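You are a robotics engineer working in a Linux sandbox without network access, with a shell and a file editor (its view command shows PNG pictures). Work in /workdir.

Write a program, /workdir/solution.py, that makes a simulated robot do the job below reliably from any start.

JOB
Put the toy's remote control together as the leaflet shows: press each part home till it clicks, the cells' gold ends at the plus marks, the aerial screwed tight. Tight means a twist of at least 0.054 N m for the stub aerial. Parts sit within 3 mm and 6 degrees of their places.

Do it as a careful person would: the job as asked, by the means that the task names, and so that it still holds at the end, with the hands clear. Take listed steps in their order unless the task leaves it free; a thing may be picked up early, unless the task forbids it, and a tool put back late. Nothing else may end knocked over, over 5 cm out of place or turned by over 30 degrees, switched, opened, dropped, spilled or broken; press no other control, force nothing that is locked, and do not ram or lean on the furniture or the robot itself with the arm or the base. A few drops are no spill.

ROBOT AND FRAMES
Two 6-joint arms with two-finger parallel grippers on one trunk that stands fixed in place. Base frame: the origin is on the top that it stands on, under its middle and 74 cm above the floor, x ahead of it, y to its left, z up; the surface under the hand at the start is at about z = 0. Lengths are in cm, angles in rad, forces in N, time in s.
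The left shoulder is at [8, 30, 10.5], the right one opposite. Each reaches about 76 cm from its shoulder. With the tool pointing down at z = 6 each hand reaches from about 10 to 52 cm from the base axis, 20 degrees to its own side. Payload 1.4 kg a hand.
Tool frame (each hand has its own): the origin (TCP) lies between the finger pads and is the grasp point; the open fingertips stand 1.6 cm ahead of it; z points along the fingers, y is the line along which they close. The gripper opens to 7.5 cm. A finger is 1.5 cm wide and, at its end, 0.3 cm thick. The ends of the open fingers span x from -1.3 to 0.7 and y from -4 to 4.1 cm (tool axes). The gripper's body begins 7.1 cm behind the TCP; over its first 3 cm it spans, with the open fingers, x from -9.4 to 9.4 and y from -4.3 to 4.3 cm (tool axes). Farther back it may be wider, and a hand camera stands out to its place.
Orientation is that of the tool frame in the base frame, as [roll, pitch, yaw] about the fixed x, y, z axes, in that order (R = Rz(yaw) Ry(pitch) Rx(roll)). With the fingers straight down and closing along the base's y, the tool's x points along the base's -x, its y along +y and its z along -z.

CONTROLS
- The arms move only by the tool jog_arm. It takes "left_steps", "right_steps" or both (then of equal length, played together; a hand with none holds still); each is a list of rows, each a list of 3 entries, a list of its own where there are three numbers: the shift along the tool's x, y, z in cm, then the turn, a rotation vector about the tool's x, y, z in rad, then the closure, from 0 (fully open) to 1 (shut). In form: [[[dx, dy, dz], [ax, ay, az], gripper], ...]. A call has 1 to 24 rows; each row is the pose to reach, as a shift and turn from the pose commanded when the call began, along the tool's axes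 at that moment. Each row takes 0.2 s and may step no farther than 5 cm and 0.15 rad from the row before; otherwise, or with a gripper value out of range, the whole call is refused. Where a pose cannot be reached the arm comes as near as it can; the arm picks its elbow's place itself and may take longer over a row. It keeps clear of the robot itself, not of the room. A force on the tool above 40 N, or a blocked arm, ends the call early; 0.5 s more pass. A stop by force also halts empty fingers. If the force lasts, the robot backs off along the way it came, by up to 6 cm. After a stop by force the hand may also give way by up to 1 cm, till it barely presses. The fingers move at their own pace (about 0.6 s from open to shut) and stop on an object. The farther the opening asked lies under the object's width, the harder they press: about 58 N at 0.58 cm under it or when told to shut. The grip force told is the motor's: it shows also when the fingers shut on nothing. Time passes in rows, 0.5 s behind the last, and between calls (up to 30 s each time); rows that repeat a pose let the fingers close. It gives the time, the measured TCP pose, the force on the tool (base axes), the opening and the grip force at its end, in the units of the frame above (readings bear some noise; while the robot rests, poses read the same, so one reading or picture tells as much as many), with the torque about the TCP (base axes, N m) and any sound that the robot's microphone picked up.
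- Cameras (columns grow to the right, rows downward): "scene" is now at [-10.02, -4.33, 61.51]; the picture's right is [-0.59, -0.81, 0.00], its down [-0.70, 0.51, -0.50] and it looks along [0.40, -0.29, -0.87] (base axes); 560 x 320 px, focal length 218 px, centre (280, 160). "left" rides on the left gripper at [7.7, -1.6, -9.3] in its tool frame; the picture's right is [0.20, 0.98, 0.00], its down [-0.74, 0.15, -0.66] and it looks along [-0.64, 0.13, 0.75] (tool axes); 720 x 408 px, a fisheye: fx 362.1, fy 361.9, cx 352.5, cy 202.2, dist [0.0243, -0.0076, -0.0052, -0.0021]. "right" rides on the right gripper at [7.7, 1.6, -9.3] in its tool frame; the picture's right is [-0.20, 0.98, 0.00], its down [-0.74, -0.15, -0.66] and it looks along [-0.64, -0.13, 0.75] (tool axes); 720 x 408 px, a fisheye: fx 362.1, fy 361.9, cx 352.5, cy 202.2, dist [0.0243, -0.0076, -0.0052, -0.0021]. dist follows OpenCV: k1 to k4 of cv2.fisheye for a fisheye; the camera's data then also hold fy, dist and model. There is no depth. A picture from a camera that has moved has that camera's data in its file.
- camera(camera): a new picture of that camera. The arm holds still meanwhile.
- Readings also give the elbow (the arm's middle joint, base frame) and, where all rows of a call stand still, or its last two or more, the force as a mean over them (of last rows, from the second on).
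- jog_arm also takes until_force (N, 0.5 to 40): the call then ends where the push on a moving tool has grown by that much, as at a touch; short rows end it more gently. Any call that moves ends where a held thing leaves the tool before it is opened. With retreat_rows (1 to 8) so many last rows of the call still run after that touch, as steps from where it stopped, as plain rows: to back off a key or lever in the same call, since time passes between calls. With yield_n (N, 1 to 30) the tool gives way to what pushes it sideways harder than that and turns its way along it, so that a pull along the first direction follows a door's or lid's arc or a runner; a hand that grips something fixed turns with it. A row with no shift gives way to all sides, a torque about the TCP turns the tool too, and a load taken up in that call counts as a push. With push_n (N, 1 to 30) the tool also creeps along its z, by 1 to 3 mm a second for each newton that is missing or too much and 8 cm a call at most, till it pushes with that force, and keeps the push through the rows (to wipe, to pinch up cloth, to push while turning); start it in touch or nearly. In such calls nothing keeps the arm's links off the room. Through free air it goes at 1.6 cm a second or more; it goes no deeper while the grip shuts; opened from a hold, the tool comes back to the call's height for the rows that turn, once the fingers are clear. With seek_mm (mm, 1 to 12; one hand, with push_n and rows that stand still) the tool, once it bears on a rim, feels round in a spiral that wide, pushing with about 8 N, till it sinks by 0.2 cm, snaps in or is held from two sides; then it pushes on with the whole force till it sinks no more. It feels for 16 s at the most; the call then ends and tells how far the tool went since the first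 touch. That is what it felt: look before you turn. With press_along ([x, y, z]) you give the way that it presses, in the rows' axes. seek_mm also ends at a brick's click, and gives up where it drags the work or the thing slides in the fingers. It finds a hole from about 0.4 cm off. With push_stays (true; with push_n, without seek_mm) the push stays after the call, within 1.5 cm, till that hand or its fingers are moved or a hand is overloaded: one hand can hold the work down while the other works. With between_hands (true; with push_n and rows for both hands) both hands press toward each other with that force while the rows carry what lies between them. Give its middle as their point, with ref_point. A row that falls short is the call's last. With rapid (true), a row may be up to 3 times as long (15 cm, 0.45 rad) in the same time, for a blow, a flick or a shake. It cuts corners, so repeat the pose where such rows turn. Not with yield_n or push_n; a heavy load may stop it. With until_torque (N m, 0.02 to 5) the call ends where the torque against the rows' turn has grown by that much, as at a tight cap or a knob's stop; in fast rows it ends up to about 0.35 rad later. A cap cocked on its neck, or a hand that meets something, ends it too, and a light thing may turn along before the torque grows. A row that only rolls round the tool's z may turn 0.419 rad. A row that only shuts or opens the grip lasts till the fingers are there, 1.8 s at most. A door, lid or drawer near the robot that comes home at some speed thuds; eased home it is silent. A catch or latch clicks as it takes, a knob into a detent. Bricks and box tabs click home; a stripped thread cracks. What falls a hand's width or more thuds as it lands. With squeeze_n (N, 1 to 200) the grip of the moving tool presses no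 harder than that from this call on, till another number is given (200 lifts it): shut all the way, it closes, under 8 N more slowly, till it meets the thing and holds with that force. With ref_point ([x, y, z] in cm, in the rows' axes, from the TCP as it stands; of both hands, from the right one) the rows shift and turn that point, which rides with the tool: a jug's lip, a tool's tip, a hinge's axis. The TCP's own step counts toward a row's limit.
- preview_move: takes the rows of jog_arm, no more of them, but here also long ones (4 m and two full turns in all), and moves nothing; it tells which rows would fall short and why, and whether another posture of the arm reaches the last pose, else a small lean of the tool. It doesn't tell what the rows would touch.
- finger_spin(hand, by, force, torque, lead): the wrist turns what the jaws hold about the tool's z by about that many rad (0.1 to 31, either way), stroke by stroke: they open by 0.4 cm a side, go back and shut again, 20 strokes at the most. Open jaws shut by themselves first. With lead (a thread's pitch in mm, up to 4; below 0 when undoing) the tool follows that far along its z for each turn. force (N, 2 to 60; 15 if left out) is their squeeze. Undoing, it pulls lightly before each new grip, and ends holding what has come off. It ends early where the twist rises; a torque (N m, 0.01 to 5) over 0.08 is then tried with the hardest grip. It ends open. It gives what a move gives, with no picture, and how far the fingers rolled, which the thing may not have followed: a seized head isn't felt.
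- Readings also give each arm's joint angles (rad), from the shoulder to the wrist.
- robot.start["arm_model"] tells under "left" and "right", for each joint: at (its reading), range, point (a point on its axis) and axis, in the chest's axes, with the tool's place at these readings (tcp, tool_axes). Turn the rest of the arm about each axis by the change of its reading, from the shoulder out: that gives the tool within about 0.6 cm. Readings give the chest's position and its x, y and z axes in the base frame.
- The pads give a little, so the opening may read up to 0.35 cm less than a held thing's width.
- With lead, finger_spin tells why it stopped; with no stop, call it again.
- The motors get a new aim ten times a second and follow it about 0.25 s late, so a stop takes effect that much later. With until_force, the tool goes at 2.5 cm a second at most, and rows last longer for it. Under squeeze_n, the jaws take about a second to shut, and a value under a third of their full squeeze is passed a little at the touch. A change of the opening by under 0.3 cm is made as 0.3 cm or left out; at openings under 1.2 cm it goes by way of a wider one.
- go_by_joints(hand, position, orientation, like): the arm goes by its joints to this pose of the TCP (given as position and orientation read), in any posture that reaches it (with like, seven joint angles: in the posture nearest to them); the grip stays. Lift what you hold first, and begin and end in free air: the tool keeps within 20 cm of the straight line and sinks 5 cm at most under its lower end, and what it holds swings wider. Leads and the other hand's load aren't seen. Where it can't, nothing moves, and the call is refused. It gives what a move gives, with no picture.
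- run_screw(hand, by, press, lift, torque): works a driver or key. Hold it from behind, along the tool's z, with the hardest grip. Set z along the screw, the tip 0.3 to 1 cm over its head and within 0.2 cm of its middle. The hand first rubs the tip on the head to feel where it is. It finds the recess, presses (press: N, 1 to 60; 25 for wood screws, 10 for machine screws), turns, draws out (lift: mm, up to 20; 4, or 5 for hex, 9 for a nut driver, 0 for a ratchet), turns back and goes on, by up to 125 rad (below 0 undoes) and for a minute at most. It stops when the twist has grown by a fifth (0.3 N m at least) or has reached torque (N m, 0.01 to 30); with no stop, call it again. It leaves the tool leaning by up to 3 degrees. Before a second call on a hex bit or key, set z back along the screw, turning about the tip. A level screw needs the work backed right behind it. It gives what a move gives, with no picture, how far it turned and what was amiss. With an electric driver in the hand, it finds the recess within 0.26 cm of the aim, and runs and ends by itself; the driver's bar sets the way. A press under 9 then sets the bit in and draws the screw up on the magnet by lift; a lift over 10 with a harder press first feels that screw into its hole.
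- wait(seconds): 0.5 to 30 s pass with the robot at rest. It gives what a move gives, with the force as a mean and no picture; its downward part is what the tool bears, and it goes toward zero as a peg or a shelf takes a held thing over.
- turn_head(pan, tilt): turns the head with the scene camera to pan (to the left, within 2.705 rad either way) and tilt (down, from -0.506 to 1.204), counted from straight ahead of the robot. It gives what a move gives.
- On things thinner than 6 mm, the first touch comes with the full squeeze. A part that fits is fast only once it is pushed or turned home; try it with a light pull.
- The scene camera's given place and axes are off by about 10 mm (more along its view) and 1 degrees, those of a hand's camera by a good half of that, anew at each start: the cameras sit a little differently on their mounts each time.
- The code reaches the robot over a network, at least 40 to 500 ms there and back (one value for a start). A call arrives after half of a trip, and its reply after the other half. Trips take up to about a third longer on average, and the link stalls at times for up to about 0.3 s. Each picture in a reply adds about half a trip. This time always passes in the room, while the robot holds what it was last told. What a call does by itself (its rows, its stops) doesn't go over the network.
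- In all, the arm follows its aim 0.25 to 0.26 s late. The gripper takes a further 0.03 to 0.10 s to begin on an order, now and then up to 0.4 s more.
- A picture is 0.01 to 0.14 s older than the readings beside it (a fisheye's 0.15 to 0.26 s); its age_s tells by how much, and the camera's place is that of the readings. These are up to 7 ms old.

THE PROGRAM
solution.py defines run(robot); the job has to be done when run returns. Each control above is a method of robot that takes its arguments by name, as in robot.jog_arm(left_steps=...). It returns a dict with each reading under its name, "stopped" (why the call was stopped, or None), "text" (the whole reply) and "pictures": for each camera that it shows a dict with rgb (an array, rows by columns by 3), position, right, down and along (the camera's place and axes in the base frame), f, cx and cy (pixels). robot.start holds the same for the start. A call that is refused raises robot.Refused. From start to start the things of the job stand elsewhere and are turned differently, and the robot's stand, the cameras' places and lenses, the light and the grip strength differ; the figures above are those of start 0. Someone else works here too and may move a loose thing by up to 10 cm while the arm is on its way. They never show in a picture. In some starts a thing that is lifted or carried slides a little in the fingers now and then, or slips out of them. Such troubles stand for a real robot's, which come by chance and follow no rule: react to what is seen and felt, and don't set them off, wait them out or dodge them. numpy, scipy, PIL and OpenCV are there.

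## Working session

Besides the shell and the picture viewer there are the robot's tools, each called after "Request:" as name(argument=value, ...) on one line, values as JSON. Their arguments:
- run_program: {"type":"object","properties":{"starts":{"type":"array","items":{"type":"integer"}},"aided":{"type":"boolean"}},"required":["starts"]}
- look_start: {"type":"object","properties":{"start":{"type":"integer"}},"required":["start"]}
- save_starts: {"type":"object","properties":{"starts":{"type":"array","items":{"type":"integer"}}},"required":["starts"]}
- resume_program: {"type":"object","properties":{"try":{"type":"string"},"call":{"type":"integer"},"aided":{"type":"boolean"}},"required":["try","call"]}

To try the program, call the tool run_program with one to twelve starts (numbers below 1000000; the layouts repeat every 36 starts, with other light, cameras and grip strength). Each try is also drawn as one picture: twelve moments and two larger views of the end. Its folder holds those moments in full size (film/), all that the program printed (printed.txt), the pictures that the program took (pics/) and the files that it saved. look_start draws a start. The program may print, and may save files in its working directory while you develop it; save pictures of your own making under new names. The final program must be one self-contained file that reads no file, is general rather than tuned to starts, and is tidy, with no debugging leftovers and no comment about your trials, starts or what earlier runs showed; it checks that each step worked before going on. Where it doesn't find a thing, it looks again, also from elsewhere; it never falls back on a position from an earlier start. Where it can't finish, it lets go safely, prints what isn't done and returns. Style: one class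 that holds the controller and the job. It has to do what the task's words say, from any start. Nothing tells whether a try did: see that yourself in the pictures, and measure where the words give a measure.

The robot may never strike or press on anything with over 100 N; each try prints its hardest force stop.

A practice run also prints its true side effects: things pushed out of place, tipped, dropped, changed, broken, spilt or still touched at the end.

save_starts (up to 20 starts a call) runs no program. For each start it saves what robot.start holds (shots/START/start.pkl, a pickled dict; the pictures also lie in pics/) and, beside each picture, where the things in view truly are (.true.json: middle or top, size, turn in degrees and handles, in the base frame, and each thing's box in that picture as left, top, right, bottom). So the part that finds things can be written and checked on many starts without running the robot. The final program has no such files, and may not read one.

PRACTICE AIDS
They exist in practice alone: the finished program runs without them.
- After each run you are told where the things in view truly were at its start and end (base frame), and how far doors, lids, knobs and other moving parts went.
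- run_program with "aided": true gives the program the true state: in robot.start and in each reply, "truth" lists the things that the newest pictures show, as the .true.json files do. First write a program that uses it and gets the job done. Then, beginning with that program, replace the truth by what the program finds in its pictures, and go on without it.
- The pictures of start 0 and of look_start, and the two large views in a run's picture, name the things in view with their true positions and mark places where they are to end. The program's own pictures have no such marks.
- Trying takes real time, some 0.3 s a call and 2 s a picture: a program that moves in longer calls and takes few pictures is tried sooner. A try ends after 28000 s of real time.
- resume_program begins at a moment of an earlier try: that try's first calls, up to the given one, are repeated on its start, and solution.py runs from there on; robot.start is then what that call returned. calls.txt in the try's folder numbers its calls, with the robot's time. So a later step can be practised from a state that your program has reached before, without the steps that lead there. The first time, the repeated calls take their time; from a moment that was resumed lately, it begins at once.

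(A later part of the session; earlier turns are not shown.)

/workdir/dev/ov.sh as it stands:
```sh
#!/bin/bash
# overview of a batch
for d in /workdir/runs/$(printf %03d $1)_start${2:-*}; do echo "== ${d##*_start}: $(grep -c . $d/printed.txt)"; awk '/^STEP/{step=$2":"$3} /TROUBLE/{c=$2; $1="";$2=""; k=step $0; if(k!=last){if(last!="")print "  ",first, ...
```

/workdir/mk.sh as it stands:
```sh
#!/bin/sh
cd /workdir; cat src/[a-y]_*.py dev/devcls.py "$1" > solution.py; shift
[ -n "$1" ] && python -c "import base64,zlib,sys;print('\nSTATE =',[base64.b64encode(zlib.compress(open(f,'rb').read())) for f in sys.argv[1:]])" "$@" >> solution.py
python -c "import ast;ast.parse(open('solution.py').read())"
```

```bash
cd /workdir; sleep 200; cat /tmp/smoke.txt; tail -3 /tmp/mock/3/log.txt | cut -c1-200; grep -c . /tmp/mock/3/log.txt; grep "^DONE" /tmp/mock/3/log.txt | cut -c1-100
```

```text
mock 3 done in 231 s; robot time 1195
   TROUBLE c225 the lying switch has been moved
      at pick:1656 < fetch:1572 < stand_up:2158 < bring:2171 < fit_part:2247
   TROUBLE c388 the button does not go onto its pins
      at insert:1824 < bring:2176 < fit_part:2247
   TROUBLE c509 the button does not go onto its pins
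      at insert:1824 < bring:2176 < fit_part:2247
   TROUBLE c862 the aerial does not go onto its pins
      at insert:1824 < bring:2176 < fit_part:2247
   press c1273 0.32 -1.9 2.35 -179.36 -8.33 -0.1 F 0 0 0 o 0.0
DONE battery cover calls 42 cpu 6 t 1194 None
END 1275
1416
DONE calibrate_camera calls 1 cpu 0 t 0 
DONE calibrate_camera calls 1 cpu 0 t 0 
DONE survey calls 31 cpu 8 t 35 
DONE take_stock calls 85 cpu 52 t 145 
DONE settle_case calls 22 cpu 5 t 163 
DONE board calls 30 cpu 5 t 189 None
DONE switch calls 49 cpu 9 t 234 None
DONE switch calls 60 cpu 13 t 286 None
DONE button calls 279 cpu 46 t 566 None
DONE module calls 30 cpu 4 t 590 None
DONE face cover calls 51 cpu 7 t 636 None
DONE knob calls 32 cpu 5 t 662 None
DONE knob calls 93 cpu 26 t 761 None
DONE aerial calls 345 cpu 24 t 1034 None
DONE cell calls 61 cpu 10 t 1092 None
DONE cell calls 62 cpu 10 t 1152 None
DONE battery cover calls 42 cpu 6 t 1194 None
```

```bash
cd /workdir; cat src/e_motion.py
```

```text
# ---------------------------------------------------------------- the controller and the job

TROUBLES = (RuntimeError, ValueError, cv2.error)


class Assembler:
    """Drives the two arms and does the job. A step that goes wrong raises RuntimeError."""

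    def __init__(self, robot):
        self.robot = robot
        self.reading = robot.start
        self.random = np.random.default_rng(1)
        self.arms = {}
        for hand in HANDS:
            arm = self.arms[hand] = arm_of(robot.start["arm_model"][hand], np.array(robot.start["chest position"]))
            arm.hand, arm.closure, arm.held, arm.span, arm.caution, arm.trail = hand, 0.0, None, 0.0, 3.0, []
        self.things = [new_thing(name) for name in LARGE + SMALL]
        self.case, self.rest = self.things[:2]
        self.sightings, self.groups, self.clicked, self.plus = [], 0, False, np.zeros(2)
        self.shunned, self.busy, self.thread = [], self.arms["right"], None
        self.stand = [(flat(-2, 0), (-5, -5, 0), (5, 5, 2.5)), (flat(-2, 0), (-5, -4.2, 0), (4.2, 4.2, 70))]
        self.fences = [(flat(*arm.points[0, :2]), (-3.3, -10, 0), (3.3, 10, 6.4)) for arm in self.arms.values()]
        self.fences += [(T, np.add(low, 0.8), np.subtract(high, 0.8)) for T, low, high in self.stand]
        self.stand += [(flat(*arm.points[0, :2]), (-3.3, -width, 0), (3.3, width, height))
                       for arm in self.arms.values() for width, height in ((10, 0.35), (3.3, 5))]
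        self.room = []

    # ------------------------------------------------------------ where the arms are

    def other(self, arm):
        return self.arms[HANDS[1 - HANDS.index(arm.hand)]]

    def joints(self, arm):
        """The true joint angles as far as they are known: the readings and the fitted offsets."""
        return backward(arm, shifted(tool_of(self.reading, arm.hand), arm.shift)) + arm.bias

    def tool(self, arm):
        return forward(arm, self.joints(arm))

    def opening(self, arm):
        return self.reading[arm.hand + "_opening"]

    def remote(self):
        """The case and what has been fitted to it."""
        return [self.case] + [t for t in self.things if t.seated is not None]

    def boxes(self, skip=()):
        """Boxes around the things that lie about; till the aerial is found, it may stand anywhere.

        While a part is astray, each solid of the remote has a box of its own.
        """
        boxes, fine = [], any(t.astray for t in self.things)
        for t in self.things:
            if t.pose is not None and t.holder is None and not any(t is s for s in skip):
                apart = fine and (t is self.case or t.seated is not None)
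                boxes += [(t.pose, *bounds([s])) for s in t.kind.solids] if apart else [(t.pose, t.kind.low, t.kind.high)]
        unknown = any(t.name == "aerial" and t.pose is None for t in self.things)
        return boxes + [(flat(0, 0), (-99, -99, -9), (99, 99, 7))] * unknown

    def may_lie(self, spots):
        """Tells for each spot whether it is on the table and not taken up by the robot or the leaflet."""
        below = spots * (1, 1, 0) - 5 * EZ
        return (box_gaps(self.room, below) > -2) & (box_gaps([column(*box) for box in self.stand], below) > 0)

    def balls(self, arm, joints, opening=None):
        """Centres and radii of balls around the links and the gripper's body."""
        body, _ = hand_balls(arm.hand, self.opening(arm) if opening is None else opening)
        links, tools = arm_balls(arm, joints)
        return np.concatenate([links, carry_all(tools, body[:, :3])], -2), np.r_[arm.radii, body[:, 3]]

    def clearance(self, arm, joints, opening=None, skip=(), load=True, partner=True):
        """Three gaps for each posture: of the whole arm from the room, of the fingers and load from the parts, and of
        the hand from the fences that the robot keeps around itself, which go by the joints' readings."""
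        opening = self.opening(arm) if opening is None else opening
        joints = np.where(np.isnan(joints), arm.home, joints)
        centres, radii = self.balls(arm, joints, opening)
        body, tips = hand_balls(arm.hand, opening)
        gripper = np.vstack([body[4:], tips[::3]])
        as_read = carry_all(forward(arm, joints - arm.bias), gripper[:, :3]) - arm.shift
        fenced = (box_gaps(self.fences, as_read) - gripper[:, 3]).min(1)
        if load and arm.held is not None:
            part = arm.held.kind
            grid = lattice(np.eye(3), (part.high - part.low) / 2, (4, 1, 1)) + part.middle
            tips = np.vstack([tips, np.c_[carry(arm.held.in_tool, grid), np.zeros(len(grid))]])
        ends = carry_all(forward(arm, joints), tips[:, :3])
        boxes = self.boxes(skip) + self.stand
        moving, sizes = np.concatenate([centres, ends], 1), np.r_[radii, tips[:, 3]]
        hand, upper = len(arm.radii), np.flatnonzero(arm.links < 2)
        gaps = [(box_gaps(self.room, moving) - sizes).min(1) - arm.caution,
                (np.minimum(box_gaps(boxes, centres[:, 3:]), centres[:, 3:, 2]) - radii[3:]).min(1),
                ball_gaps(moving[:, hand:], sizes[hand:], centres[:, upper], radii[upper]) + 0.3,
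                (centres[:, hand - 1, :2] - arm.points[0, :2]) @ (1, 1j) * np.exp(-1j * joints[:, 0]) - 6]
        other = self.other(arm)
        others, other_radii = self.balls(other, self.joints(other))
        if partner:
            other_tips = hand_balls(other.hand, self.opening(other))[1][::3]
            others = np.vstack([others, carry(self.tool(other), other_tips[:, :3])])
            gaps.append(ball_gaps(moving, sizes, others, np.r_[other_radii, other_tips[:, 3]]) - 2.5 - other.caution)
        else:
            gaps.append(ball_gaps(moving, sizes, other.points[1] + np.outer((-1.5, 4, 9), EZ), np.full(3, 7.5)))
        near = (np.minimum(box_gaps(boxes, ends), ends[..., 2] + (len(skip) > 0) * 9) - tips[:, 3]).min(1)
        return np.real(gaps).min(0), near - arm.caution, np.minimum(fenced, gaps[2])

    # ------------------------------------------------------------ moving

    def call(self, control, **arguments):
        try:
            reply = getattr(self.robot, control)(**arguments)
        except self.robot.Refused as refusal:
            raise RuntimeError(f"{control} was refused: {refusal}") from None
        if "left_position" in reply:
            self.reading = reply
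        self.clicked |= "snap" in reply["text"] or "click" in reply["text"]
        return reply

    def steps(self, arm, rows):
        return {arm.hand + "_steps": [[row[:3].tolist(), row[3:].tolist(), arm.closure] for row in rows]}

    def empty(self, arm):
        return self.opening(arm) < arm.span / 2

    def jog(self, arm, rows, must_reach=False, **options):
        """Plays rows of twists along the tool's axes; tells whether they ran to their end."""
        reply = self.call("jog_arm", **self.steps(arm, rows), **options)
        self.busy, short = arm, "out of reach" in reply["text"]
        if arm.held is not None and arm.closure == 1 and (self.empty(arm) or "left the tool" in str(reply["stopped"])):
            raise RuntimeError(f"the {arm.held.name} has slipped out")
        if short and must_reach:
            raise RuntimeError("a pose is out of reach")
        return not (short or reply["stopped"])

    def play(self, arm, path, stride=3.5, **options):
        """Follows a dense path of true joint angles that begins where the arm is."""
        poses = forward(arm, path - arm.bias)
        start, rows = poses[0], paced(poses, stride)
        while rows:
            if not self.jog(arm, [offset(start, row) for row in rows[:24]], **options):
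                return False
            start, rows = rows[:24][-1], rows[24:]
        return True

    def move(self, arm, goal, stride=2.0, within=0.25, **options):
        """Moves the tool straight to a pose and corrects what the readings show it has missed."""
        for _ in range(4):
            miss = offset(self.tool(arm), goal)
            count = int(max(np.linalg.norm(miss[:3]), 20 * np.linalg.norm(miss[3:]))) + 1
            path = backward(arm, glide(self.tool(arm), goal, count))
            if leeway(arm, path).min() < -0.01:
                raise RuntimeError("a pose is out of reach")
            if not self.play(arm, np.vstack([self.joints(arm), path]), stride, **options):
                return False
            miss = offset(self.tool(arm), goal)
            if np.linalg.norm(miss[:3]) < within and np.linalg.norm(miss[3:]) < 0.03:
                break
        return True

    def rise(self, arm, height, back=False):
        """Lifts the tool or draws it back by up to that much, as far as the arm reaches."""
        for _ in range(2):
            start = self.tool(arm)
            lifts = glide(start, within_reach(arm, withdrawn(start, height, back)), 12)
            count = int(np.cumprod(leeway(arm, backward(arm, lifts)) > 0).sum())
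            if not count or self.move(arm, lifts[count - 1], within=0.6):
                return

    def route(self, arm, goal, margin):
        """A joint path to the goal that keeps clear, found among the arm's latest postures and random ones."""
        start = self.joints(arm)
        needs = [min(gaps.min() - 0.3, most) for gaps, most in zip(self.clearance(arm, np.array([start, goal])), margin)]

        def free(postures):
            return np.all([gaps >= need for gaps, need in zip(self.clearance(arm, postures), needs)], 0)

        def between(a, b):
            return np.linspace(a, b, int(np.max(abs(b - a) * (25, 25, 20, 12, 12, 8))) + 3)

        if free(between(start, goal)).all():
            return between(start, goal)
        shares = np.clip(self.random.uniform(-0.3, 1.3, (400, 1)), 0, 1)
        scatter = self.random.normal(size=(400, 6)) * self.random.uniform(0.1, 1, (400, 1)) * (0.4, 0.5, 0.5, 0.4, 0.2, 0.6)
        nodes = start + shares * (goal - start) + scatter
        nodes = np.vstack(arm.trail + [nodes[(leeway(arm, nodes) > 0.04) & (nodes[:, 2] > 0.7)]])
        nodes = np.vstack([start, goal, nodes[free(nodes)][:80]])
        costs = np.linalg.norm((nodes[:, None] - nodes) * (1, 1, 1, 0.6, 0.6, 0.3), axis=2) + 0.1
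        checked = {}
        for _ in range(400):
            before = dijkstra(costs, indices=1, return_predecessors=True)[1]
            if before[0] < 0:
                break
            legs = [(0, before[0])]
            while legs[-1][1] != 1:
                legs.append((legs[-1][1], before[legs[-1][1]]))
            for a, b in legs:
                if (a, b) not in checked:
                    checked[a, b] = free(between(nodes[a], nodes[b])).all()
                if not checked[a, b]:
                    costs[a, b] = costs[b, a] = 0
                    break
            else:
                return np.vstack([between(nodes[a], nodes[b]) for a, b in legs])
        return None

    def way(self, arm, goal):
        path = self.route(arm, goal, (3.0, 2.5, 3.2))
        return self.route(arm, goal, (1.2, 1.0, 1.5)) if path is None else path

    def go(self, arm, goal):
        """Takes the arm through free air to true joint angles."""
        for _ in range(3):
            path = self.way(arm, goal)
            if path is not None and self.play(arm, path):
                arm.trail = (list(path[::-4]) + arm.trail)[:20]
                return
            self.rise(arm, 2)
        raise RuntimeError(f"the {arm.hand} arm finds no way")

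    def make_room(self, arm, postures):
        """Folds the other arm away if it stands near any of these postures."""
        other = self.other(arm)
        centres, radii = self.balls(arm, np.asarray(postures))
        centres, radii = centres.reshape(-1, 3), np.tile(radii, len(centres))
        if other.held is not None or ball_gaps(*self.balls(other, self.joints(other)), centres, radii) > 9:
            return
        parks = np.array([(yaw, swing, bend, 1.0, PI / 2, 0) for yaw in np.arange(-1.4, 1.5, 0.2)
                          for swing, bend in ((-0.7, 2.1), (-0.3, 1.7), (0.0, 1.6))])
        room, near, _ = self.clearance(other, parks)
        gaps = np.minimum(ball_gaps(*self.balls(other, parks), centres, radii), 16)
        self.go(other, parks[np.argmax(gaps + 6 * np.minimum(room, 3) + 6 * np.minimum(near, 3) - 2 * abs(parks[:, 0]))])

    def travel(self, arm, goal):
        joints = backward(arm, goal)
        if leeway(arm, joints) < 0:
            raise RuntimeError("a pose is out of reach")
        self.make_room(arm, np.linspace(self.joints(arm), joints, 4))
        self.go(arm, joints)

    def set_opening(self, arm, opening):
        arm.closure = float(np.clip(1 - opening / 7.5, 0, 1))
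        return self.jog(arm, [np.zeros(6)])

    def grip(self, arm, force):
        arm.closure = 1.0
        self.jog(arm, [np.zeros(6)], squeeze_n=force)
        self.jog(arm, [np.zeros(6)] * 2)
        arm.span = self.opening(arm)
```

```bash
cd /workdir; ./mk.sh dev/none.py; rm -rf src_048; cp -r src src_048
```

```text
(no output)
```

Request:
run_program(starts=[144,145,146,147,148,149,150,151,152,153,154,155], aided=true)

```text
start 144: the program ran to its end; ended at 1502 s after 989 calls; force stops 0; side effects: none; picture: runs/048_start144/film.png
truly, at the start (base frame, cm): remote control case middle [22.7, -13.3, 1.7], turned -19.0 degrees; horn button middle [35.5, -25.3, 0.9], turned -48.0 degrees; battery cell middle [19.0, 7.9, 0.7], turned 19.0 degrees; battery cell middle [29.1, 6.5, 1.3], turned -52.0 degrees; circuit board middle [35.7, 6.9, 2.0], turned -113.0 degrees; lever switch middle [18.0, -26.5, 1.0], turned 47.0 degrees; lever switch middle [29.7, -33.3, 1.0], turned -152.0 degrees; radio module middle [27.1, -43.7, 0.5], turned -19.0 degrees; face cover middle [15.3, -56.9, 0.7], turned 169.0 degrees; lever knob middle [23.8, -23.9, 0.6], turned 22.0 degrees; stub aerial middle [27.4, 3.1, 4.2], turned -113.0 degrees; battery cover middle [42.3, -12.7, 0.6], turned 93.0 degrees; parts rest middle [32.4, 7.3, 0.8], turned -113.0 degrees; remote control leaflet middle [61.1, -8.8, 13.3], turned -91.0 degrees; core pin holder middle [31.0, 61.5, 1.0], turned -90.0 degrees
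truly, at the end (base frame, cm): remote control case middle [15.6, -7.2, 1.7], turned 19.0 degrees; horn button middle [15.2, -6.1, 2.2], turned -24.0 degrees; battery cell middle [18.8, -8.1, 1.4], turned 18.0 degrees; battery cell middle [13.5, -9.9, 1.4], turned 19.0 degrees; lever switch middle [19.1, -4.7, 2.7], turned 20.0 degrees; lever switch middle [11.3, -7.4, 2.7], turned 20.0 degrees; face cover middle [15.2, -6.0, 1.9], turned 19.0 degrees; lever knob middle [11.3, -7.4, 3.9], turned -8.0 degrees; lever knob middle [19.1, -4.8, 3.9], turned -7.0 degrees; stub aerial middle [21.6, -3.8, 6.3], turned 17.0 degrees; battery cover middle [16.2, -9.0, 1.8], turned 19.0 degrees; parts rest middle [32.4, 7.3, 0.8], turned -113.0 degrees; core pin holder middle [31.0, 61.5, 1.0], turned -90.0 degrees; remote control leaflet middle [61.1, -8.8, 13.3], turned -91.0 degrees

start 145: the program ran to its end; ended at 1670 s after 991 calls; force stops 0; side effects: none; picture: runs/048_start145/film.png
truly, at the start (base frame, cm): remote control case middle [54.5, -39.1, 1.7], turned 35.0 degrees; horn button middle [32.9, -36.6, 0.9], turned 144.0 degrees; battery cell middle [5.2, -10.7, 0.7], turned 104.0 degrees; battery cell middle [11.3, -2.9, 0.7], turned 18.0 degrees; circuit board middle [15.7, 13.4, 2.0], turned -45.0 degrees; lever switch middle [30.4, -12.9, 1.0], turned -163.0 degrees; lever switch middle [40.7, -14.4, 1.0], turned -44.0 degrees; radio module middle [38.2, -20.1, 0.5], turned -32.0 degrees; face cover middle [22.4, -19.6, 0.7], turned 112.0 degrees; lever knob middle [31.7, 8.8, 0.6], turned 44.0 degrees; lever knob middle [48.1, -17.2, 0.6], turned -165.0 degrees; stub aerial middle [16.1, 4.2, 4.2], turned -45.0 degrees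; battery cover middle [45.6, -6.2, 0.6], turned -50.0 degrees; parts rest middle [14.1, 10.5, 0.8], turned -45.0 degrees; remote control leaflet middle [52.0, 9.7, 13.3], turned -41.0 degrees
truly, at the end (base frame, cm): remote control case middle [25.2, -1.0, 1.7], turned 24.0 degrees; horn button middle [24.8, 0.1, 2.2], turned 169.0 degrees; lever switch middle [21.0, -1.5, 2.7], turned 23.0 degrees; face cover middle [24.8, 0.1, 1.9], turned 23.0 degrees; lever knob middle [28.6, 1.7, 3.9], turned 119.0 degrees; lever knob middle [21.0, -1.5, 3.9], turned -86.0 degrees; stub aerial middle [31.0, 2.9, 6.3], turned 111.0 degrees; battery cover middle [26.0, -2.7, 1.8], turned 23.0 degrees; parts rest middle [14.1, 10.5, 0.8], turned -45.0 degrees; remote control leaflet middle [52.0, 9.7, 13.3], turned -41.0 degrees

start 146: the program ran to its end; ended at 1457 s after 973 calls; force stops 0; side effects: none; picture: runs/048_start146/film.png
truly, at the start (base frame, cm): remote control case middle [16.5, 0.7, 1.7], turned -170.0 degrees; horn button middle [32.3, -6.1, 0.9], turned 38.0 degrees; battery cell middle [17.1, 27.1, 1.1], turned 45.0 degrees; battery cell middle [34.4, 26.7, 0.7], turned -111.0 degrees; circuit board middle [27.7, 25.0, 2.0], turned -90.0 degrees; lever switch middle [21.4, -34.9, 1.0], turned 69.0 degrees; lever switch middle [19.6, -23.1, 1.0], turned 117.0 degrees; radio module middle [20.9, -13.3, 0.5], turned 64.0 degrees; face cover middle [45.1, -27.2, 0.7], turned 27.0 degrees; lever knob middle [37.0, 7.5, 0.6], turned -101.0 degrees; lever knob middle [25.6, -33.1, 0.6], turned 22.0 degrees; stub aerial middle [21.5, 18.2, 4.2], turned -90.0 degrees; battery cover middle [7.4, 14.6, 0.6], turned 32.0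 degrees; parts rest middle [24.5, 24.0, 0.8], turned -90.0 degrees; remote control leaflet middle [53.5, 11.1, 13.3], turned -93.0 degrees
truly, at the end (base frame, cm): remote control case middle [20.8, 1.3, 1.7], turned -10.0 degrees; horn button middle [21.0, 2.4, 2.2], turned 91.0 degrees; battery cell middle [23.2, -1.1, 1.4], turned -11.0 degrees; battery cell middle [17.7, -0.1, 1.3], turned -11.0 degrees; lever switch middle [16.9, 3.1, 2.7], turned -10.0 degrees; lever switch middle [25.0, 1.7, 2.7], turned -10.0 degrees; face cover middle [21.0, 2.5, 1.9], turned -10.0 degrees; lever knob middle [25.0, 1.7, 3.9], turned -8.0 degrees; lever knob middle [16.9, 3.1, 3.9], turned 19.0 degrees; stub aerial middle [27.7, 1.2, 6.3], turned 105.0 degrees; battery cover middle [20.4, -0.6, 1.8], turned 170.0 degrees; parts rest middle [24.4, 24.1, 0.8], turned -90.0 degrees; remote control leaflet middle [53.5, 11.1, 13.3], turned -93.0 degrees

start 147: the program ran to its end; ended at 1517 s after 962 calls; force stops 0; side effects: none; picture: runs/048_start147/film.png
truly, at the start (base frame, cm): remote control case middle [28.4, -9.0, 1.7], turned 103.0 degrees; horn button middle [35.4, -23.2, 0.9], turned 109.0 degrees; battery cell middle [33.7, 15.8, 0.7], turned 147.0 degrees; battery cell middle [45.8, 15.3, 0.7], turned 71.0 degrees; circuit board middle [23.7, 23.2, 2.0], turned -69.0 degrees; lever switch middle [29.7, -21.1, 1.0], turned -51.0 degrees; lever switch middle [21.8, 2.4, 1.0], turned -39.0 degrees; radio module middle [36.7, -27.6, 0.5], turned -155.0 degrees; face cover middle [25.3, -36.3, 0.7], turned 93.0 degrees; stub aerial middle [20.3, 14.6, 4.2], turned -69.0 degrees; battery cover middle [39.6, -8.9, 0.6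], turned 66.0 degrees; parts rest middle [21.1, 21.1, 0.8], turned -69.0 degrees; remote control leaflet middle [61.0, -0.7, 13.3], turned -89.0 degrees; core pin holder middle [31.0, 71.5, 1.0], turned -90.0 degrees
truly, at the end (base frame, cm): remote control case middle [21.5, -4.3, 1.7], turned 16.0 degrees; horn button middle [21.2, -3.2, 2.2], turned -174.0 degrees; lever switch middle [17.2, -4.4, 2.7], turned 16.0 degrees; face cover middle [21.1, -3.2, 1.9], turned 16.0 degrees; lever knob middle [25.1, -2.1, 3.9], turned 30.0 degrees; lever knob middle [17.2, -4.4, 3.9], turned -77.0 degrees; stub aerial middle [27.7, -1.3, 6.3], turned 93.0 degrees; battery cover middle [22.0, -6.2, 1.8], turned 16.0 degrees; parts rest middle [21.1, 21.1, 0.8], turned -69.0 degrees; remote control leaflet middle [61.0, -0.7, 13.3], turned -89.0 degrees

start 148: the program ran to its end; ended at 1478 s after 1007 calls; force stops 0; side effects: none; picture: runs/048_start148/film.png
truly, at the start (base frame, cm): remote control case middle [32.7, -17.8, 1.7], turned 154.0 degrees; horn button middle [34.6, -51.2, 0.9], turned -162.0 degrees; battery cell middle [5.4, 10.8, 0.7], turned -175.0 degrees; battery cell middle [14.7, 9.2, 0.7], turned 174.0 degrees; circuit board middle [39.7, 7.4, 2.0], turned -79.0 degrees; lever switch middle [13.2, -44.1, 1.0], turned 174.0 degrees; radio module middle [37.8, -32.3, 0.5], turned 77.0 degrees; face cover middle [34.2, -41.8, 0.7], turned 160.0 degrees; lever knob middle [27.4, -27.2, 0.6], turned -77.0 degrees; lever knob middle [12.7, -17.9, 0.6], turned 82.0 degrees; stub aerial middle [34.9, -0.4, 4.2], turned -79.0 degrees; battery cover middle [15.6, -7.3, 0.6], turned 140.0 degrees; parts rest middle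 [36.7, 5.9, 0.8], turned -79.0 degrees; remote control leaflet middle [60.1, -9.4, 13.3], turned -94.0 degrees; core pin holder middle [31.0, 61.5, 1.0], turned -90.0 degrees
truly, at the end (base frame, cm): remote control case middle [23.3, -2.2, 1.7], turned 110.0 degrees; horn button middle [22.2, -2.6, 2.2], turned -85.0 degrees; lever switch middle [20.8, 1.3, 2.7], turned -161.0 degrees; lever switch middle [23.6, -6.4, 2.7], turned -70.0 degrees; face cover middle [22.2, -2.6, 1.9], turned 110.0 degrees; lever knob middle [23.6, -6.4, 3.9], turned 32.0 degrees; lever knob middle [20.8, 1.3, 3.9], turned 168.0 degrees; stub aerial middle [19.9, 3.8, 6.3], turned 135.0 degrees; battery cover middle [25.1, -1.5, 1.8], turned 110.0 degrees; parts rest middle [36.7, 5.9, 0.8], turned -79.0 degrees; remote control leaflet middle [60.1, -9.4, 13.3], turned -94.0 degrees

start 149: the program ran to its end; ended at 1861 s after 1120 calls; force stops 0; side effects: none; picture: runs/048_start149/film.png
truly, at the start (base frame, cm): remote control case middle [40.0, -24.9, 1.7], turned -17.0 degrees; horn button middle [20.5, -51.1, 0.9], turned -10.0 degrees; battery cell middle [9.4, 7.1, 0.7], turned 15.0 degrees; battery cell middle [17.9, 5.5, 0.7], turned 104.0 degrees; circuit board middle [40.3, 10.7, 2.0], turned -102.0 degrees; lever switch middle [22.2, -5.9, 1.0], turned 124.0 degrees; lever switch middle [12.2, -11.9, 1.0], turned 27.0 degrees; radio module middle [26.4, -1.4, 0.5], turned 11.0 degrees; face cover middle [22.5, -19.5, 0.7], turned -163.0 degrees; lever knob middle [32.8, -49.4, 0.6], turned -115.0 degrees; lever knob middle [46.0, -39.4, 0.6], turned -9.0 degrees; stub aerial middle [32.8, 5.4, 4.2], turned -102.0 degrees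; battery cover middle [39.7, -8.0, 0.6], turned -75.0 degrees; remote control leaflet middle [60.9, -23.4, 13.3], turned -88.0 degrees; parts rest middle [37.0, 10.4, 0.8], turned -102.0 degrees; core pin holder middle [31.0, 61.5, 1.0], turned -90.0 degrees
truly, at the end (base frame, cm): remote control case middle [16.2, 16.2, 1.7], turned -7.0 degrees; horn button middle [16.3, 17.3, 2.2], turned -38.0 degrees; lever switch middle [12.2, 17.8, 2.7], turned -98.0 degrees; face cover middle [16.3, 17.3, 1.9], turned -7.0 degrees; lever knob middle [12.2, 17.8, 3.9], turned 2.0 degrees; battery cover middle [15.9, 14.2, 1.8], turned -7.0 degrees; parts rest middle [37.1, 10.4, 0.8], turned -102.0 degrees; remote control leaflet middle [60.9, -23.4, 13.3], turned -88.0 degrees

start 150: the program ran to its end; ended at 1523 s after 1039 calls; force stops 0; side effects: none; picture: runs/048_start150/film.png
truly, at the start (base frame, cm): remote control case middle [34.8, -11.3, 1.7], turned 161.0 degrees; horn button middle [41.9, -30.6, 0.9], turned 179.0 degrees; battery cell middle [10.8, 10.3, 0.7], turned 93.0 degrees; battery cell middle [23.6, 23.3, 0.7], turned -90.0 degrees; circuit board middle [34.7, 8.0, 2.0], turned -91.0 degrees; lever switch middle [34.2, -45.6, 1.0], turned 33.0 degrees; lever switch middle [46.1, -17.7, 1.0], turned 61.0 degrees; radio module middle [14.2, -9.5, 0.5], turned 159.0 degrees; face cover middle [31.7, -33.7, 0.7], turned 130.0 degrees; lever knob middle [16.7, -46.9, 0.6], turned 55.0 degrees; stub aerial middle [28.4, 1.3, 4.2], turned -91.0 degrees; battery cover middle [44.8, 6.4, 0.6], turned -96.0 degrees; remote control leaflet middle [60.3, -14.0, 13.3], turned -90.0 degrees; parts rest middle [31.5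, 7.0, 0.8], turned -91.0 degrees; core pin holder middle [31.0, 61.5, 1.0], turned -90.0 degrees
truly, at the end (base frame, cm): remote control case middle [20.6, 2.0, 1.7], turned -104.0 degrees; horn button middle [21.8, 1.7, 2.2], turned 164.0 degrees; lever switch middle [22.8, 5.7, 2.7], turned 165.0 degrees; lever switch middle [20.8, -2.2, 2.7], turned -104.0 degrees; face cover middle [21.8, 1.7, 1.9], turned -104.0 degrees; lever knob middle [22.7, 5.7, 3.9], turned -54.0 degrees; lever knob middle [20.8, -2.2, 3.9], turned -77.0 degrees; stub aerial middle [20.2, -4.9, 6.3], turned 165.0 degrees; battery cover middle [18.8, 2.5, 1.8], turned -104.0 degrees; parts rest middle [31.7, 7.0, 0.8], turned -91.0 degrees; remote control leaflet middle [60.3, -14.0, 13.3], turned -90.0 degrees

start 151: the program ran to its end; ended at 1598 s after 1008 calls; force stops 0; side effects: none; picture: runs/048_start151/film.png
truly, at the start (base frame, cm): remote control case middle [11.5, -11.5, 1.7], turned -102.0 degrees; horn button middle [22.0, -17.2, 0.9], turned 2.0 degrees; battery cell middle [17.3, 6.2, 0.7], turned 130.0 degrees; battery cell middle [10.1, 17.1, 0.7], turned 84.0 degrees; circuit board middle [39.4, 20.6, 2.0], turned -101.0 degrees; lever switch middle [33.4, 0.9, 1.0], turned 47.0 degrees; lever switch middle [34.4, -15.3, 1.0], turned 138.0 degrees; radio module middle [25.6, -33.5, 0.5], turned -117.0 degrees; face cover middle [42.9, -26.8, 0.7], turned 110.0 degrees; stub aerial middle [32.0, 15.2, 4.2], turned -101.0 degrees; battery cover middle [39.8, -1.7, 0.6], turned -105.0 degrees; parts rest middle [36.0, 20.3, 0.8], turned -101.0 degrees; remote control leaflet middle [61.9, -0.4, 13.3], turned -89.0 degrees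; core pin holder middle [31.0, 71.5, 1.0], turned -90.0 degrees
truly, at the end (base frame, cm): remote control case middle [19.0, -9.3, 1.7], turned -9.0 degrees; horn button middle [19.2, -8.2, 2.2], turned -9.0 degrees; battery cell middle [15.9, -10.8, 1.4], turned -8.0 degrees; lever switch middle [15.1, -7.5, 2.7], turned -11.0 degrees; face cover middle [19.2, -8.1, 1.9], turned -9.0 degrees; lever knob middle [23.2, -8.8, 3.9], turned 33.0 degrees; lever knob middle [15.1, -7.5, 3.9], turned -12.0 degrees; stub aerial middle [25.9, -9.2, 6.3], turned -124.0 degrees; battery cover middle [18.7, -11.2, 1.8], turned 171.0 degrees; parts rest middle [36.0, 20.3, 0.8], turned -101.0 degrees; remote control leaflet middle [61.9, -0.4, 13.3], turned -89.0 degrees

start 152: the program ran to its end; ended at 2113 s after 1198 calls; force stops 0; side effects: none; picture: runs/048_start152/film.png
truly, at the start (base frame, cm): remote control case middle [32.0, 0.1, 1.7], turned -40.0 degrees; battery cell middle [13.5, 24.4, 0.7], turned -153.0 degrees; battery cell middle [25.0, 32.7, 1.3], turned 4.0 degrees; circuit board middle [32.9, 31.6, 2.0], turned -89.0 degrees; lever switch middle [26.4, 11.2, 1.0], turned -22.0 degrees; lever switch middle [25.7, -13.7, 1.0], turned -167.0 degrees; radio module middle [23.3, -20.4, 0.5], turned -75.0 degrees; face cover middle [13.8, -10.3, 0.7], turned 160.0 degrees; lever knob middle [38.9, -10.5, 0.6], turned -136.0 degrees; lever knob middle [35.0, -9.6, 0.6], turned -168.0 degrees; stub aerial middle [26.9, 24.7, 4.2], turned -89.0 degrees; battery cover middle [43.9, 20.1, 0.6], turned 96.0 degrees; parts rest middle [29.8, 30.5, 0.8], turned -89.0 degrees; remote control leaflet middle [60.2, 3.4,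 13.3], turned -91.0 degrees
truly, at the end (base frame, cm): remote control case middle [25.2, 1.3, 1.7], turned -8.0 degrees; horn button middle [25.3, 2.4, 2.2], turned -105.0 degrees; battery cell middle [27.7, -1.0, 1.4], turned -8.0 degrees; battery cell middle [22.1, -0.2, 1.4], turned -7.0 degrees; lever switch middle [21.3, 3.0, 2.7], turned 83.0 degrees; lever switch middle [29.4, 1.9, 2.7], turned -7.0 degrees; face cover middle [25.3, 2.5, 1.9], turned -8.0 degrees; lever knob middle [21.3, 3.0, 3.9], turned 110.0 degrees; lever knob middle [29.4, 1.9, 3.9], turned -162.0 degrees; stub aerial middle [32.1, 1.6, 6.3], turned -64.0 degrees; battery cover middle [24.9, -0.6, 1.8], turned -8.0 degrees; parts rest middle [29.7, 30.6, 0.8], turned -89.0 degrees; remote control leaflet middle [60.2, 3.4, 13.3], turned -91.0 degrees

start 153: the program ran to its end; ended at 1537 s after 898 calls; force stops 0; side effects: none; picture: runs/048_start153/film.png
truly, at the start (base frame, cm): remote control case middle [31.5, 22.4, 1.7], turned -5.0 degrees; horn button middle [28.7, -7.6, 0.9], turned -26.0 degrees; battery cell middle [8.9, 48.8, 0.7], turned 153.0 degrees; battery cell middle [22.6, 35.1, 0.7], turned 139.0 degrees; circuit board middle [37.6, 41.4, 2.0], turned -82.0 degrees; lever switch middle [14.7, 7.6, 1.0], turned 41.0 degrees; lever switch middle [23.9, -16.0, 1.0], turned -122.0 degrees; radio module middle [41.9, 3.6, 0.5], turned -110.0 degrees; face cover middle [29.3, -27.1, 0.7], turned 110.0 degrees; lever knob middle [20.8, 11.0, 0.6], turned -8.0 degrees; lever knob middle [18.9, -6.6, 0.6], turned 66.0 degrees; stub aerial middle [32.4, 33.8, 4.2], turned -82.0 degrees; battery cover middle [31.7, 10.1, 0.6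], turned -20.0 degrees; parts rest middle [34.6, 40.0, 0.8], turned -82.0 degrees; remote control leaflet middle [56.9, 21.8, 13.3], turned -88.0 degrees
truly, at the end (base frame, cm): remote control case middle [20.4, 1.4, 1.7], turned -9.0 degrees; horn button middle [20.6, 2.5, 2.2], turned -65.0 degrees; battery cell middle [17.3, -0.1, 1.4], turned -9.0 degrees; battery cell middle [22.9, -0.9, 1.4], turned -8.0 degrees; lever switch middle [24.6, 1.9, 2.7], turned -10.0 degrees; lever switch middle [16.5, 3.2, 2.7], turned -10.0 degrees; face cover middle [20.6, 2.6, 1.9], turned -9.0 degrees; lever knob middle [16.5, 3.2, 3.9], turned -12.0 degrees; lever knob middle [24.6, 1.9, 3.9], turned 53.0 degrees; stub aerial middle [27.3, 1.5, 6.3], turned -88.0 degrees; battery cover middle [20.1, -0.5, 1.8], turned -9.0 degrees; parts rest middle [34.6, 40.0, 0.8], turned -82.0 degrees; remote control leaflet middle [56.9, 21.8, 13.3], turned -88.0 degrees

start 154: the program ran to its end; ended at 1558 s after 876 calls; force stops 0; side effects: none; picture: runs/048_start154/film.png
truly, at the start (base frame, cm): remote control case middle [17.1, 1.3, 1.7], turned -169.0 degrees; horn button middle [26.2, -9.3, 0.9], turned -1.0 degrees; battery cell middle [37.2, 32.3, 1.3], turned -25.0 degrees; battery cell middle [16.3, 20.4, 0.7], turned 76.0 degrees; circuit board middle [43.2, 25.4, 2.0], turned -92.0 degrees; lever switch middle [29.7, -17.0, 1.0], turned 57.0 degrees; lever switch middle [28.9, 17.9, 1.0], turned 54.0 degrees; radio module middle [47.6, -9.4, 0.5], turned -47.0 degrees; face cover middle [33.6, -30.0, 0.7], turned -166.0 degrees; lever knob middle [36.5, -11.9, 0.6], turned -179.0 degrees; lever knob middle [11.2, -18.9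, 0.6], turned -7.0 degrees; stub aerial middle [36.7, 18.9, 4.2], turned -92.0 degrees; battery cover middle [40.9, -1.1, 0.6], turned -88.0 degrees; parts rest middle [39.9, 24.5, 0.8], turned -92.0 degrees; remote control leaflet middle [61.2, 5.5, 13.3], turned -88.0 degrees
truly, at the end (base frame, cm): remote control case middle [20.7, 0.8, 1.7], turned -7.0 degrees; horn button middle [20.9, 1.9, 2.2], turned 4.0 degrees; battery cell middle [17.7, -0.8, 1.4], turned -7.0 degrees; battery cell middle [23.3, -1.5, 1.4], turned -7.0 degrees; lever switch middle [25.0, 1.4, 2.7], turned 83.0 degrees; lever switch middle [16.8, 2.4, 2.7], turned 82.0 degrees; face cover middle [20.9, 1.9, 1.9], turned -7.0 degrees; lever knob middle [25.0, 1.4, 3.9], turned -179.0 degrees; lever knob middle [16.8, 2.4, 3.9], turned -55.0 degrees; stub aerial middle [27.6, 1.1, 6.3], turned -100.0 degrees; battery cover middle [20.5, -1.2, 1.8], turned 173.0 degrees; parts rest middle [39.9, 24.5, 0.8], turned -92.0 degrees; remote control leaflet middle [61.2, 5.5, 13.3], turned -88.0 degrees

start 155: the program ran to its end; ended at 1456 s after 969 calls; force stops 0; side effects: none; picture: runs/048_start155/film.png
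truly, at the start (base frame, cm): remote control case middle [22.9, 5.6, 1.7], turned 3.0 degrees; battery cell middle [17.4, 19.7, 0.7], turned -22.0 degrees; battery cell middle [14.7, 24.4, 0.7], turned 160.0 degrees; circuit board middle [37.3, 21.3, 2.0], turned -125.0 degrees; lever switch middle [31.1, -3.8, 1.0], turned 107.0 degrees; lever switch middle [19.0, -15.3, 1.0], turned 163.0 degrees; radio module middle [17.8, -19.8, 0.5], turned 111.0 degrees; face cover middle [31.2, -32.1, 0.7], turned 16.0 degrees; lever knob middle [30.2, -15.8, 0.6], turned 153.0 degrees; lever knob middle [39.7, -38.9, 0.6], turned 100.0 degrees; stub aerial middle [28.3, 19.2, 4.2], turned -125.0 degrees; battery cover middle [45.0, -11.3, 0.6], turned -115.0 degrees; parts rest middle [34.1, 22.3, 0.8], turned -125.0 degrees; remote control leaflet middle [61.5, -3.8, 13.3], turned -91.0 degrees; core pin holder middle [31.0, 71.5, 1.0], turned -90.0 degrees
truly, at the end (base frame, cm): remote control case middle [23.7, 6.5, 1.7], turned -6.0 degrees; horn button middle [23.9, 7.7, 2.2], turned 54.0 degrees; battery cell middle [26.3, 4.4, 1.4], turned -7.0 degrees; battery cell middle [20.8, 4.9, 1.3], turned -6.0 degrees; lever switch middle [27.9, 7.3, 2.7], turned -96.0 degrees; lever switch middle [19.8, 8.1, 2.7], turned -5.0 degrees; face cover middle [23.9, 7.7, 1.9], turned -6.0 degrees; lever knob middle [27.9, 7.3, 3.9], turned 167.0 degrees; lever knob middle [19.8, 8.1, 3.9], turned 129.0 degrees; stub aerial middle [30.6, 7.0, 6.3], turned -131.0 degrees; battery cover middle [23.5, 4.6, 1.8], turned 174.0 degrees; parts rest middle [34.1, 22.3, 0.8], turned -125.0 degrees; remote control leaflet middle [61.5, -3.8, 13.3], turned -91.0 degrees
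```

```bash
cd /workdir; cat runs/048_*/printed.txt | head; dev/ov.sh 048 | cut -c1-170 | head -70; for d in runs/048_*; do echo $d $(grep "twist" $d/log.txt | tail -1) $(grep "  free" $d/log.txt | tail -1); done
```

```text
== 0: 38
runs/048_start144 twist c699 0.126 free c653 [ 0. 0. 0.02 -0.02 0.03]
runs/048_start145 twist c747 0.084 free c692 [0.03 0.02 0.01 0.02 0.01]
runs/048_start146 twist c755 0.089 free c709 [0.01 0.01 0.03 0.01 0.02]
runs/048_start147 twist c805 0.102 free c731 [0.02 0. 0.01 0.03 0.01]
runs/048_start148 twist c821 0.105 free c737 [0.03 0.03 0.02 0.01 0.02]
runs/048_start149 twist c899 0.112 free c844 [0.03 0.01 0.02 0.01 0.02]
runs/048_start150 twist c759 0.121 free c713 [-0. 0.02 0.02 0.02 0.03]
runs/048_start151 twist c740 0.091 free c694 [0.01 0.01 0. 0.01 0.02]
runs/048_start152 twist c952 0.096 free c906 [ 0.01 0.01 0.01 -0. 0. ]
runs/048_start153 twist c728 0.101 free c653 [ 0.01 0.01 -0.01 0.02 0.02]
runs/048_start154 twist c709 0.109 free c663 [0.01 0.02 0.02 0.02 0.02]
runs/048_start155 twist c776 0.109 free c730 [-0.01 0.01 0.01 0.01 0.03]dev/ov.sh: line 3: printf: 048: invalid octal number
awk: fatal: cannot open file `/workdir/runs/004_start0/log.txt' for reading: No such file or directory
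```

View /workdir/runs/048_start149/film.png

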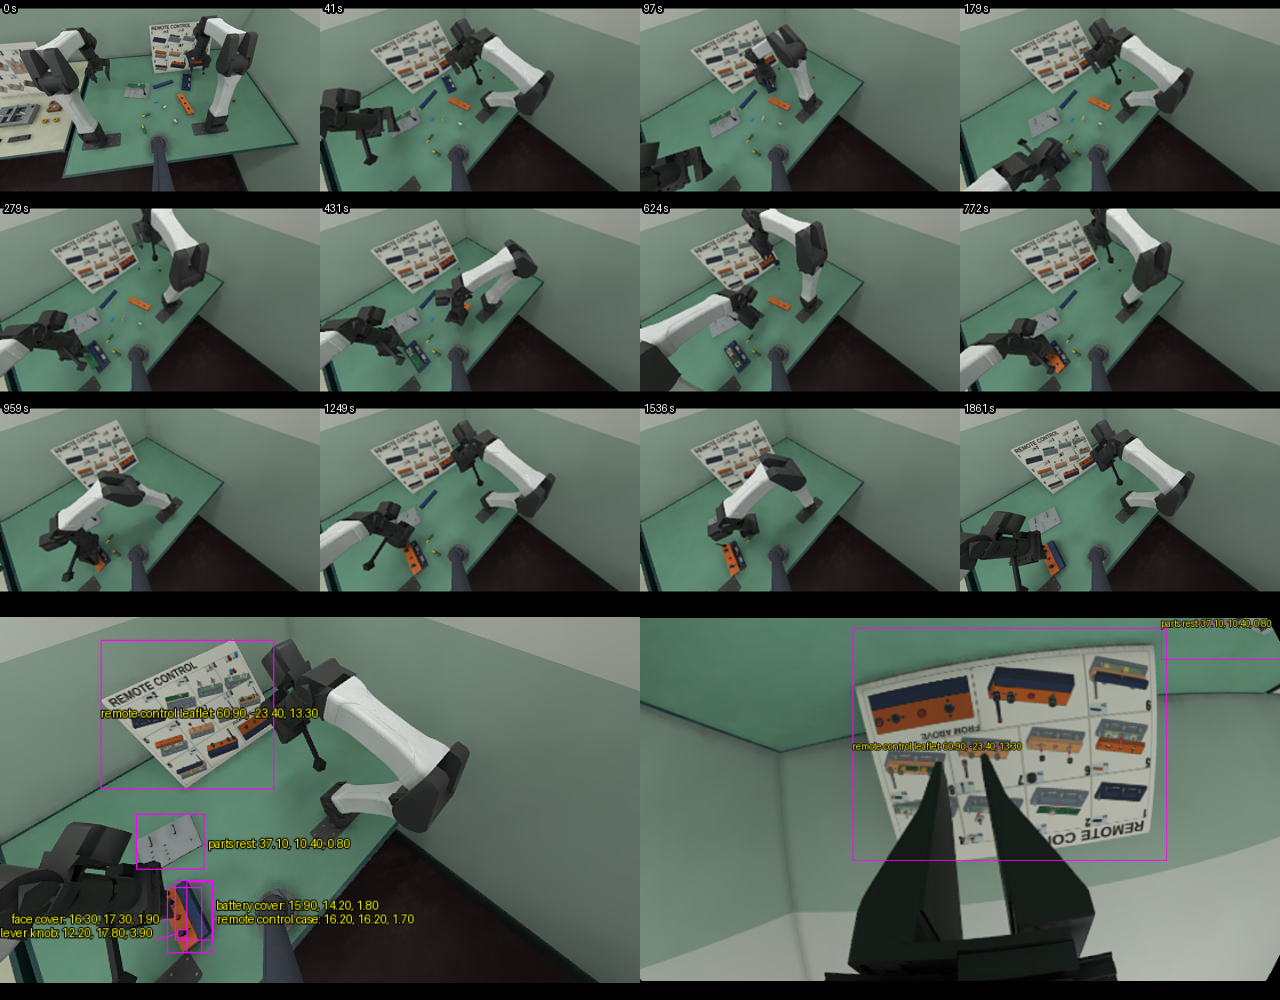

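```bash
cd /workdir; dev/ov.sh 48 | cut -c1-170 | head -70; grep "^DONE aerial" runs/048_*/log.txt | cut -c1-150; grep -c WRONG runs/048_*/log.txt
```

```text
== 144: 0
   c741 14:cell  the cell is not where it was x3
== 145: 0
   c843 15:cell  the cell has been moved x1
== 146: 0
== 147: 0
== 148: 0
   c253 7:switch  the lying switch has been moved x1
== 149: 0
   c94 5:board  a pose is out of reach x1
   c601 12:knob  the knob does not sit home x1
   c618 12:knob  a pose is out of reach x1
   c1035 15:cell  a pose is out of reach x1
   c1114 16:battery  a pose is out of reach x1
== 150: 0
   c954 16:battery  the battery cover does not go onto its pins x1
== 151: 0
   SLIP battery cover [38.6, -1.84, 4.82, 0.05, 0.37, 77.65] since grip 1.6
   LANDED [([39.6, -2.2, 0.6], [0.0, 1.2], -105.0, 0)]
   c873 16:battery  the battery cover has slipped out x1
   c937 16:battery  the battery cover does not go onto its pins x1
== 152: 0
   c289 7:switch  the lying switch is not where it was x3
   c397 7:switch  the lying switch has been moved x1
   c407 7:switch  the lying switch is not where it was x1
   SLIP battery cover [36.04, 10.65, 9.18, 0.01, 16.64, -37.25] since grip 13.0
   LANDED [([35.5, 16.6, 0.9], [0.0, 1.9], 136.0, 3)]
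   c1127 16:battery  the battery cover has slipped out x1
== 153: 0
== 154: 0
== 155: 0
   SLIP face cover [31.28, -32.47, 4.04, -0.11, 1.18, 16.16] since grip 1.3
   LANDED [([31.5, -32.3, 0.7], [0.0, 1.4], 16.0, 0)]
   c371 10:face  the face cover has slipped out x1
runs/048_start144/log.txt:DONE aerial calls 249 cpu 10 t 1064 [([6.79, 1.26, 6.3], [2.7, 9.9], 25, 0)]
runs/048_start145/log.txt:DONE aerial calls 273 cpu 9 t 1233 [([6.86, 1.22, 6.3], [2.7, 9.9], 117, 0)]
runs/048_start146/log.txt:DONE aerial calls 265 cpu 9 t 1138 [([6.81, 1.22, 6.3], [2.7, 9.9], 143, 0)]
runs/048_start147/log.txt:DONE aerial calls 300 cpu 11 t 1270 [([6.79, 1.16, 6.3], [2.7, 9.9], 76, 0)]
runs/048_start148/log.txt:DONE aerial calls 302 cpu 11 t 1206 [([6.82, 1.23, 6.3], [2.7, 9.9], 26, 0)]
runs/048_start149/log.txt:DONE aerial calls 266 cpu 9 t 1489 [([6.81, 1.14, 6.3], [2.7, 9.9], -78, 0)]
runs/048_start150/log.txt:DONE aerial calls 265 cpu 10 t 1130 [([6.79, 1.24, 6.3], [2.7, 9.9], -61, 0)]
runs/048_start151/log.txt:DONE aerial calls 266 cpu 11 t 1174 [([6.7, 1.31, 6.3], [2.7, 9.9], -85, 0)]
runs/048_start152/log.txt:DONE aerial calls 256 cpu 9 t 1721 [([6.72, 1.19, 6.3], [2.7, 9.9], -26, 0)]
runs/048_start153/log.txt:DONE aerial calls 288 cpu 10 t 1229 [([6.8, 1.24, 6.3], [2.7, 9.9], -79, 0)]
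runs/048_start154/log.txt:DONE aerial calls 265 cpu 9 t 1262 [([6.73, 1.27, 6.3], [2.7, 9.9], -63, 0)]
runs/048_start155/log.txt:DONE aerial calls 267 cpu 9 t 1188 [([6.85, 1.16, 6.3], [2.7, 9.9], -96, 0)]
runs/048_start144/log.txt:0
runs/048_start145/log.txt:0
runs/048_start146/log.txt:0
runs/048_start147/log.txt:0
runs/048_start148/log.txt:0
runs/048_start149/log.txt:0
runs/048_start150/log.txt:1
runs/048_start151/log.txt:0
runs/048_start152/log.txt:4
runs/048_start153/log.txt:0
runs/048_start154/log.txt:0
runs/048_start155/log.txt:0
```

```bash
cd /workdir; grep -h -A1 TROUBLE runs/048_start149/log.txt | grep -v "^--" | cut -c1-150; grep -h '!!' runs/048_*/log.txt | sed 's/c[0-9]*//; s/[0-9.]\+/N/g' | sort | uniq -c | sort -rn | cut -c1-220 | head -12; awk '/STEP 16/,0' runs/048_start150/log.txt | grep -E "TAP|TROUBLE|truth" | cut -c1-120 | head -40
```

```text
   TROUBLE c94 a pose is out of reach
      at jog:1024 < jog:2426 < bear:1617 < press:1626 < press:2423 < insert:1808 < bring:2176 < fit_part:2247
   TROUBLE c601 the knob does not sit home
      at fasten:2209 < fit_part:2251
   TROUBLE c618 a pose is out of reach
      at jog:1024 < jog:2426 < bear:1617 < press:1626 < press:2423 < push_home:1872 < fasten:2201 < fit_part:2251
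   TROUBLE c1035 a pose is out of reach
      at jog:1024 < jog:2426 < bear:1617 < press:1626 < press:2423 < push_home:1872 < fasten:2201 < fit_part:2251
   TROUBLE c1114 a pose is out of reach
      at jog:1024 < jog:2426 < bear:1617 < press:1626 < press:2423 < push_home:1872 < fasten:2201 < fit_part:2251
    119    !!  None ['heard: snap']
     28    !!  None ['every row is in reach']
      3    !!  None ["right hand out of reach, approached as far as the arm can: row N (row N: the arm would meet the robot's body; short by N cm and N rad)"]
      3    !!  None ["left hand out of reach, approached as far as the arm can: row N (row N: the arm would meet the robot's body; short by N cm and N rad)"]
      2    !!  stopped in row N (right hand): the held thing left the tool; the commanded pose is now the measured one ['stopped in row N (right hand): the held thing left the tool; the commanded pose is now the measured
      1    !!  stopped in row N (left hand): the held thing left the tool; the commanded pose is now the measured one ['stopped in row N (left hand): the held thing left the tool; the commanded pose is now the measured o
      1    !!  None ["left hand out of reach, approached as far as the arm can: row N (row N: the arm would meet the robot's body; short by N cm and N rad)", 'heard: snap']
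   TAP c930 0.18 -1.93 2.1 -1.48 0.39 -179.83 F -0.2 0.7 4.9 o 2.24
      truth [([0.05, -1.84, 2.8], [2.1, 3.5], 0, 1)]
   TAP c933 -0.05 -2.11 2.14 1.16 -0.47 179.78 F 0.2 1.3 3.8 o 2.24
      truth [([-0.0, -2.06, 2.8], [2.1, 3.5], 0, 1)]
   TAP c936 0.03 -2.05 2.14 -1.14 0.73 179.88 F -0.8 1.1 5.4 o 2.24
      truth [([-0.0, -2.06, 2.8], [2.1, 3.6], 0, 1)]
   TAP c939 -0.09 -1.95 2.09 -0.2 -0.27 -179.88 F -0.7 0.2 3.4 o 2.24
      truth [([-0.12, -1.99, 2.8], [2.1, 3.5], 0, 1)]
   TAP c942 -0.23 -1.98 2.17 0.48 -0.19 179.92 F -0.5 0.3 4.7 o 2.24
      truth [([-0.24, -1.92, 2.8], [2.2, 3.5], 0, 1)]
   TAP c945 -0.05 -1.99 2.21 0.6 0.06 179.85 F -1.2 1.1 4.9 o 2.24
      truth [([-0.03, -1.96, 2.8], [2.2, 3.5], 0, 1)]
   TAP c948 0.12 -1.95 2.1 -0.96 0.29 -179.66 F -0.7 1.8 4.9 o 2.24
      truth [([-0.03, -1.96, 2.8], [2.2, 3.5], 0, 0)]
   TAP c951 -0.06 -2.0 2.08 -0.52 -0.32 -179.89 F -0.6 1.4 5.0 o 2.24
      truth [([-0.12, -1.99, 2.8], [2.1, 3.5], 0, 1)]
   TAP c954 0.08 -1.97 2.13 0.43 0.01 -179.97 F -0.9 1.5 5.1 o 2.24
      truth [([0.07, -1.94, 2.8], [2.2, 3.5], 0, 2)]
   TROUBLE c954 the battery cover does not go onto its pins
   TAP c1000 -0.14 -1.94 1.84 -0.9 0.09 -180.0 F -0.8 0.4 5.2 o 2.27
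      truth [([-0.15, -1.89, 2.5], [1.8, 3.2], 0, 0)]
   TAP c1003 0.19 -1.93 1.8 -1.06 0.24 179.86 F -0.6 0.2 4.7 o 2.27
      truth [([0.17, -1.92, 2.5], [1.8, 3.2], 0, 1)]
   TAP c1006 -0.13 -2.03 1.93 2.35 0.01 -179.91 F -0.8 0.1 4.6 o 2.27
      truth [([-0.05, -1.87, 2.5], [1.8, 3.2], 0, 2)]
   TAP c1009 -0.09 -2.12 1.9 -0.45 0.14 -179.92 F 0.2 0.4 5.0 o 2.27
      truth [([-0.1, -2.09, 2.5], [1.8, 3.2], 0, 0)]
   TAP c1012 0.2 -1.9 1.78 -1.57 -0.04 179.9 F -0.9 0.0 5.0 o 2.27
      truth [([0.07, -1.94, 2.5], [1.8, 3.1], 0, 1)]
   TAP c1015 0.02 -1.87 2.66 1.71 -0.15 -179.91 F -0.4 0.0 4.3 o 2.27
      truth [([-0.07, -1.77, 3.3], [2.6, 4.0], 0, 2)]
   TAP c1018 -0.02 -1.93 1.83 -0.78 0.34 179.81 F 0.5 -0.7 4.5 o 2.24
      truth [([-0.05, -1.87, 2.5], [1.8, 3.2], 0, 1)]
```

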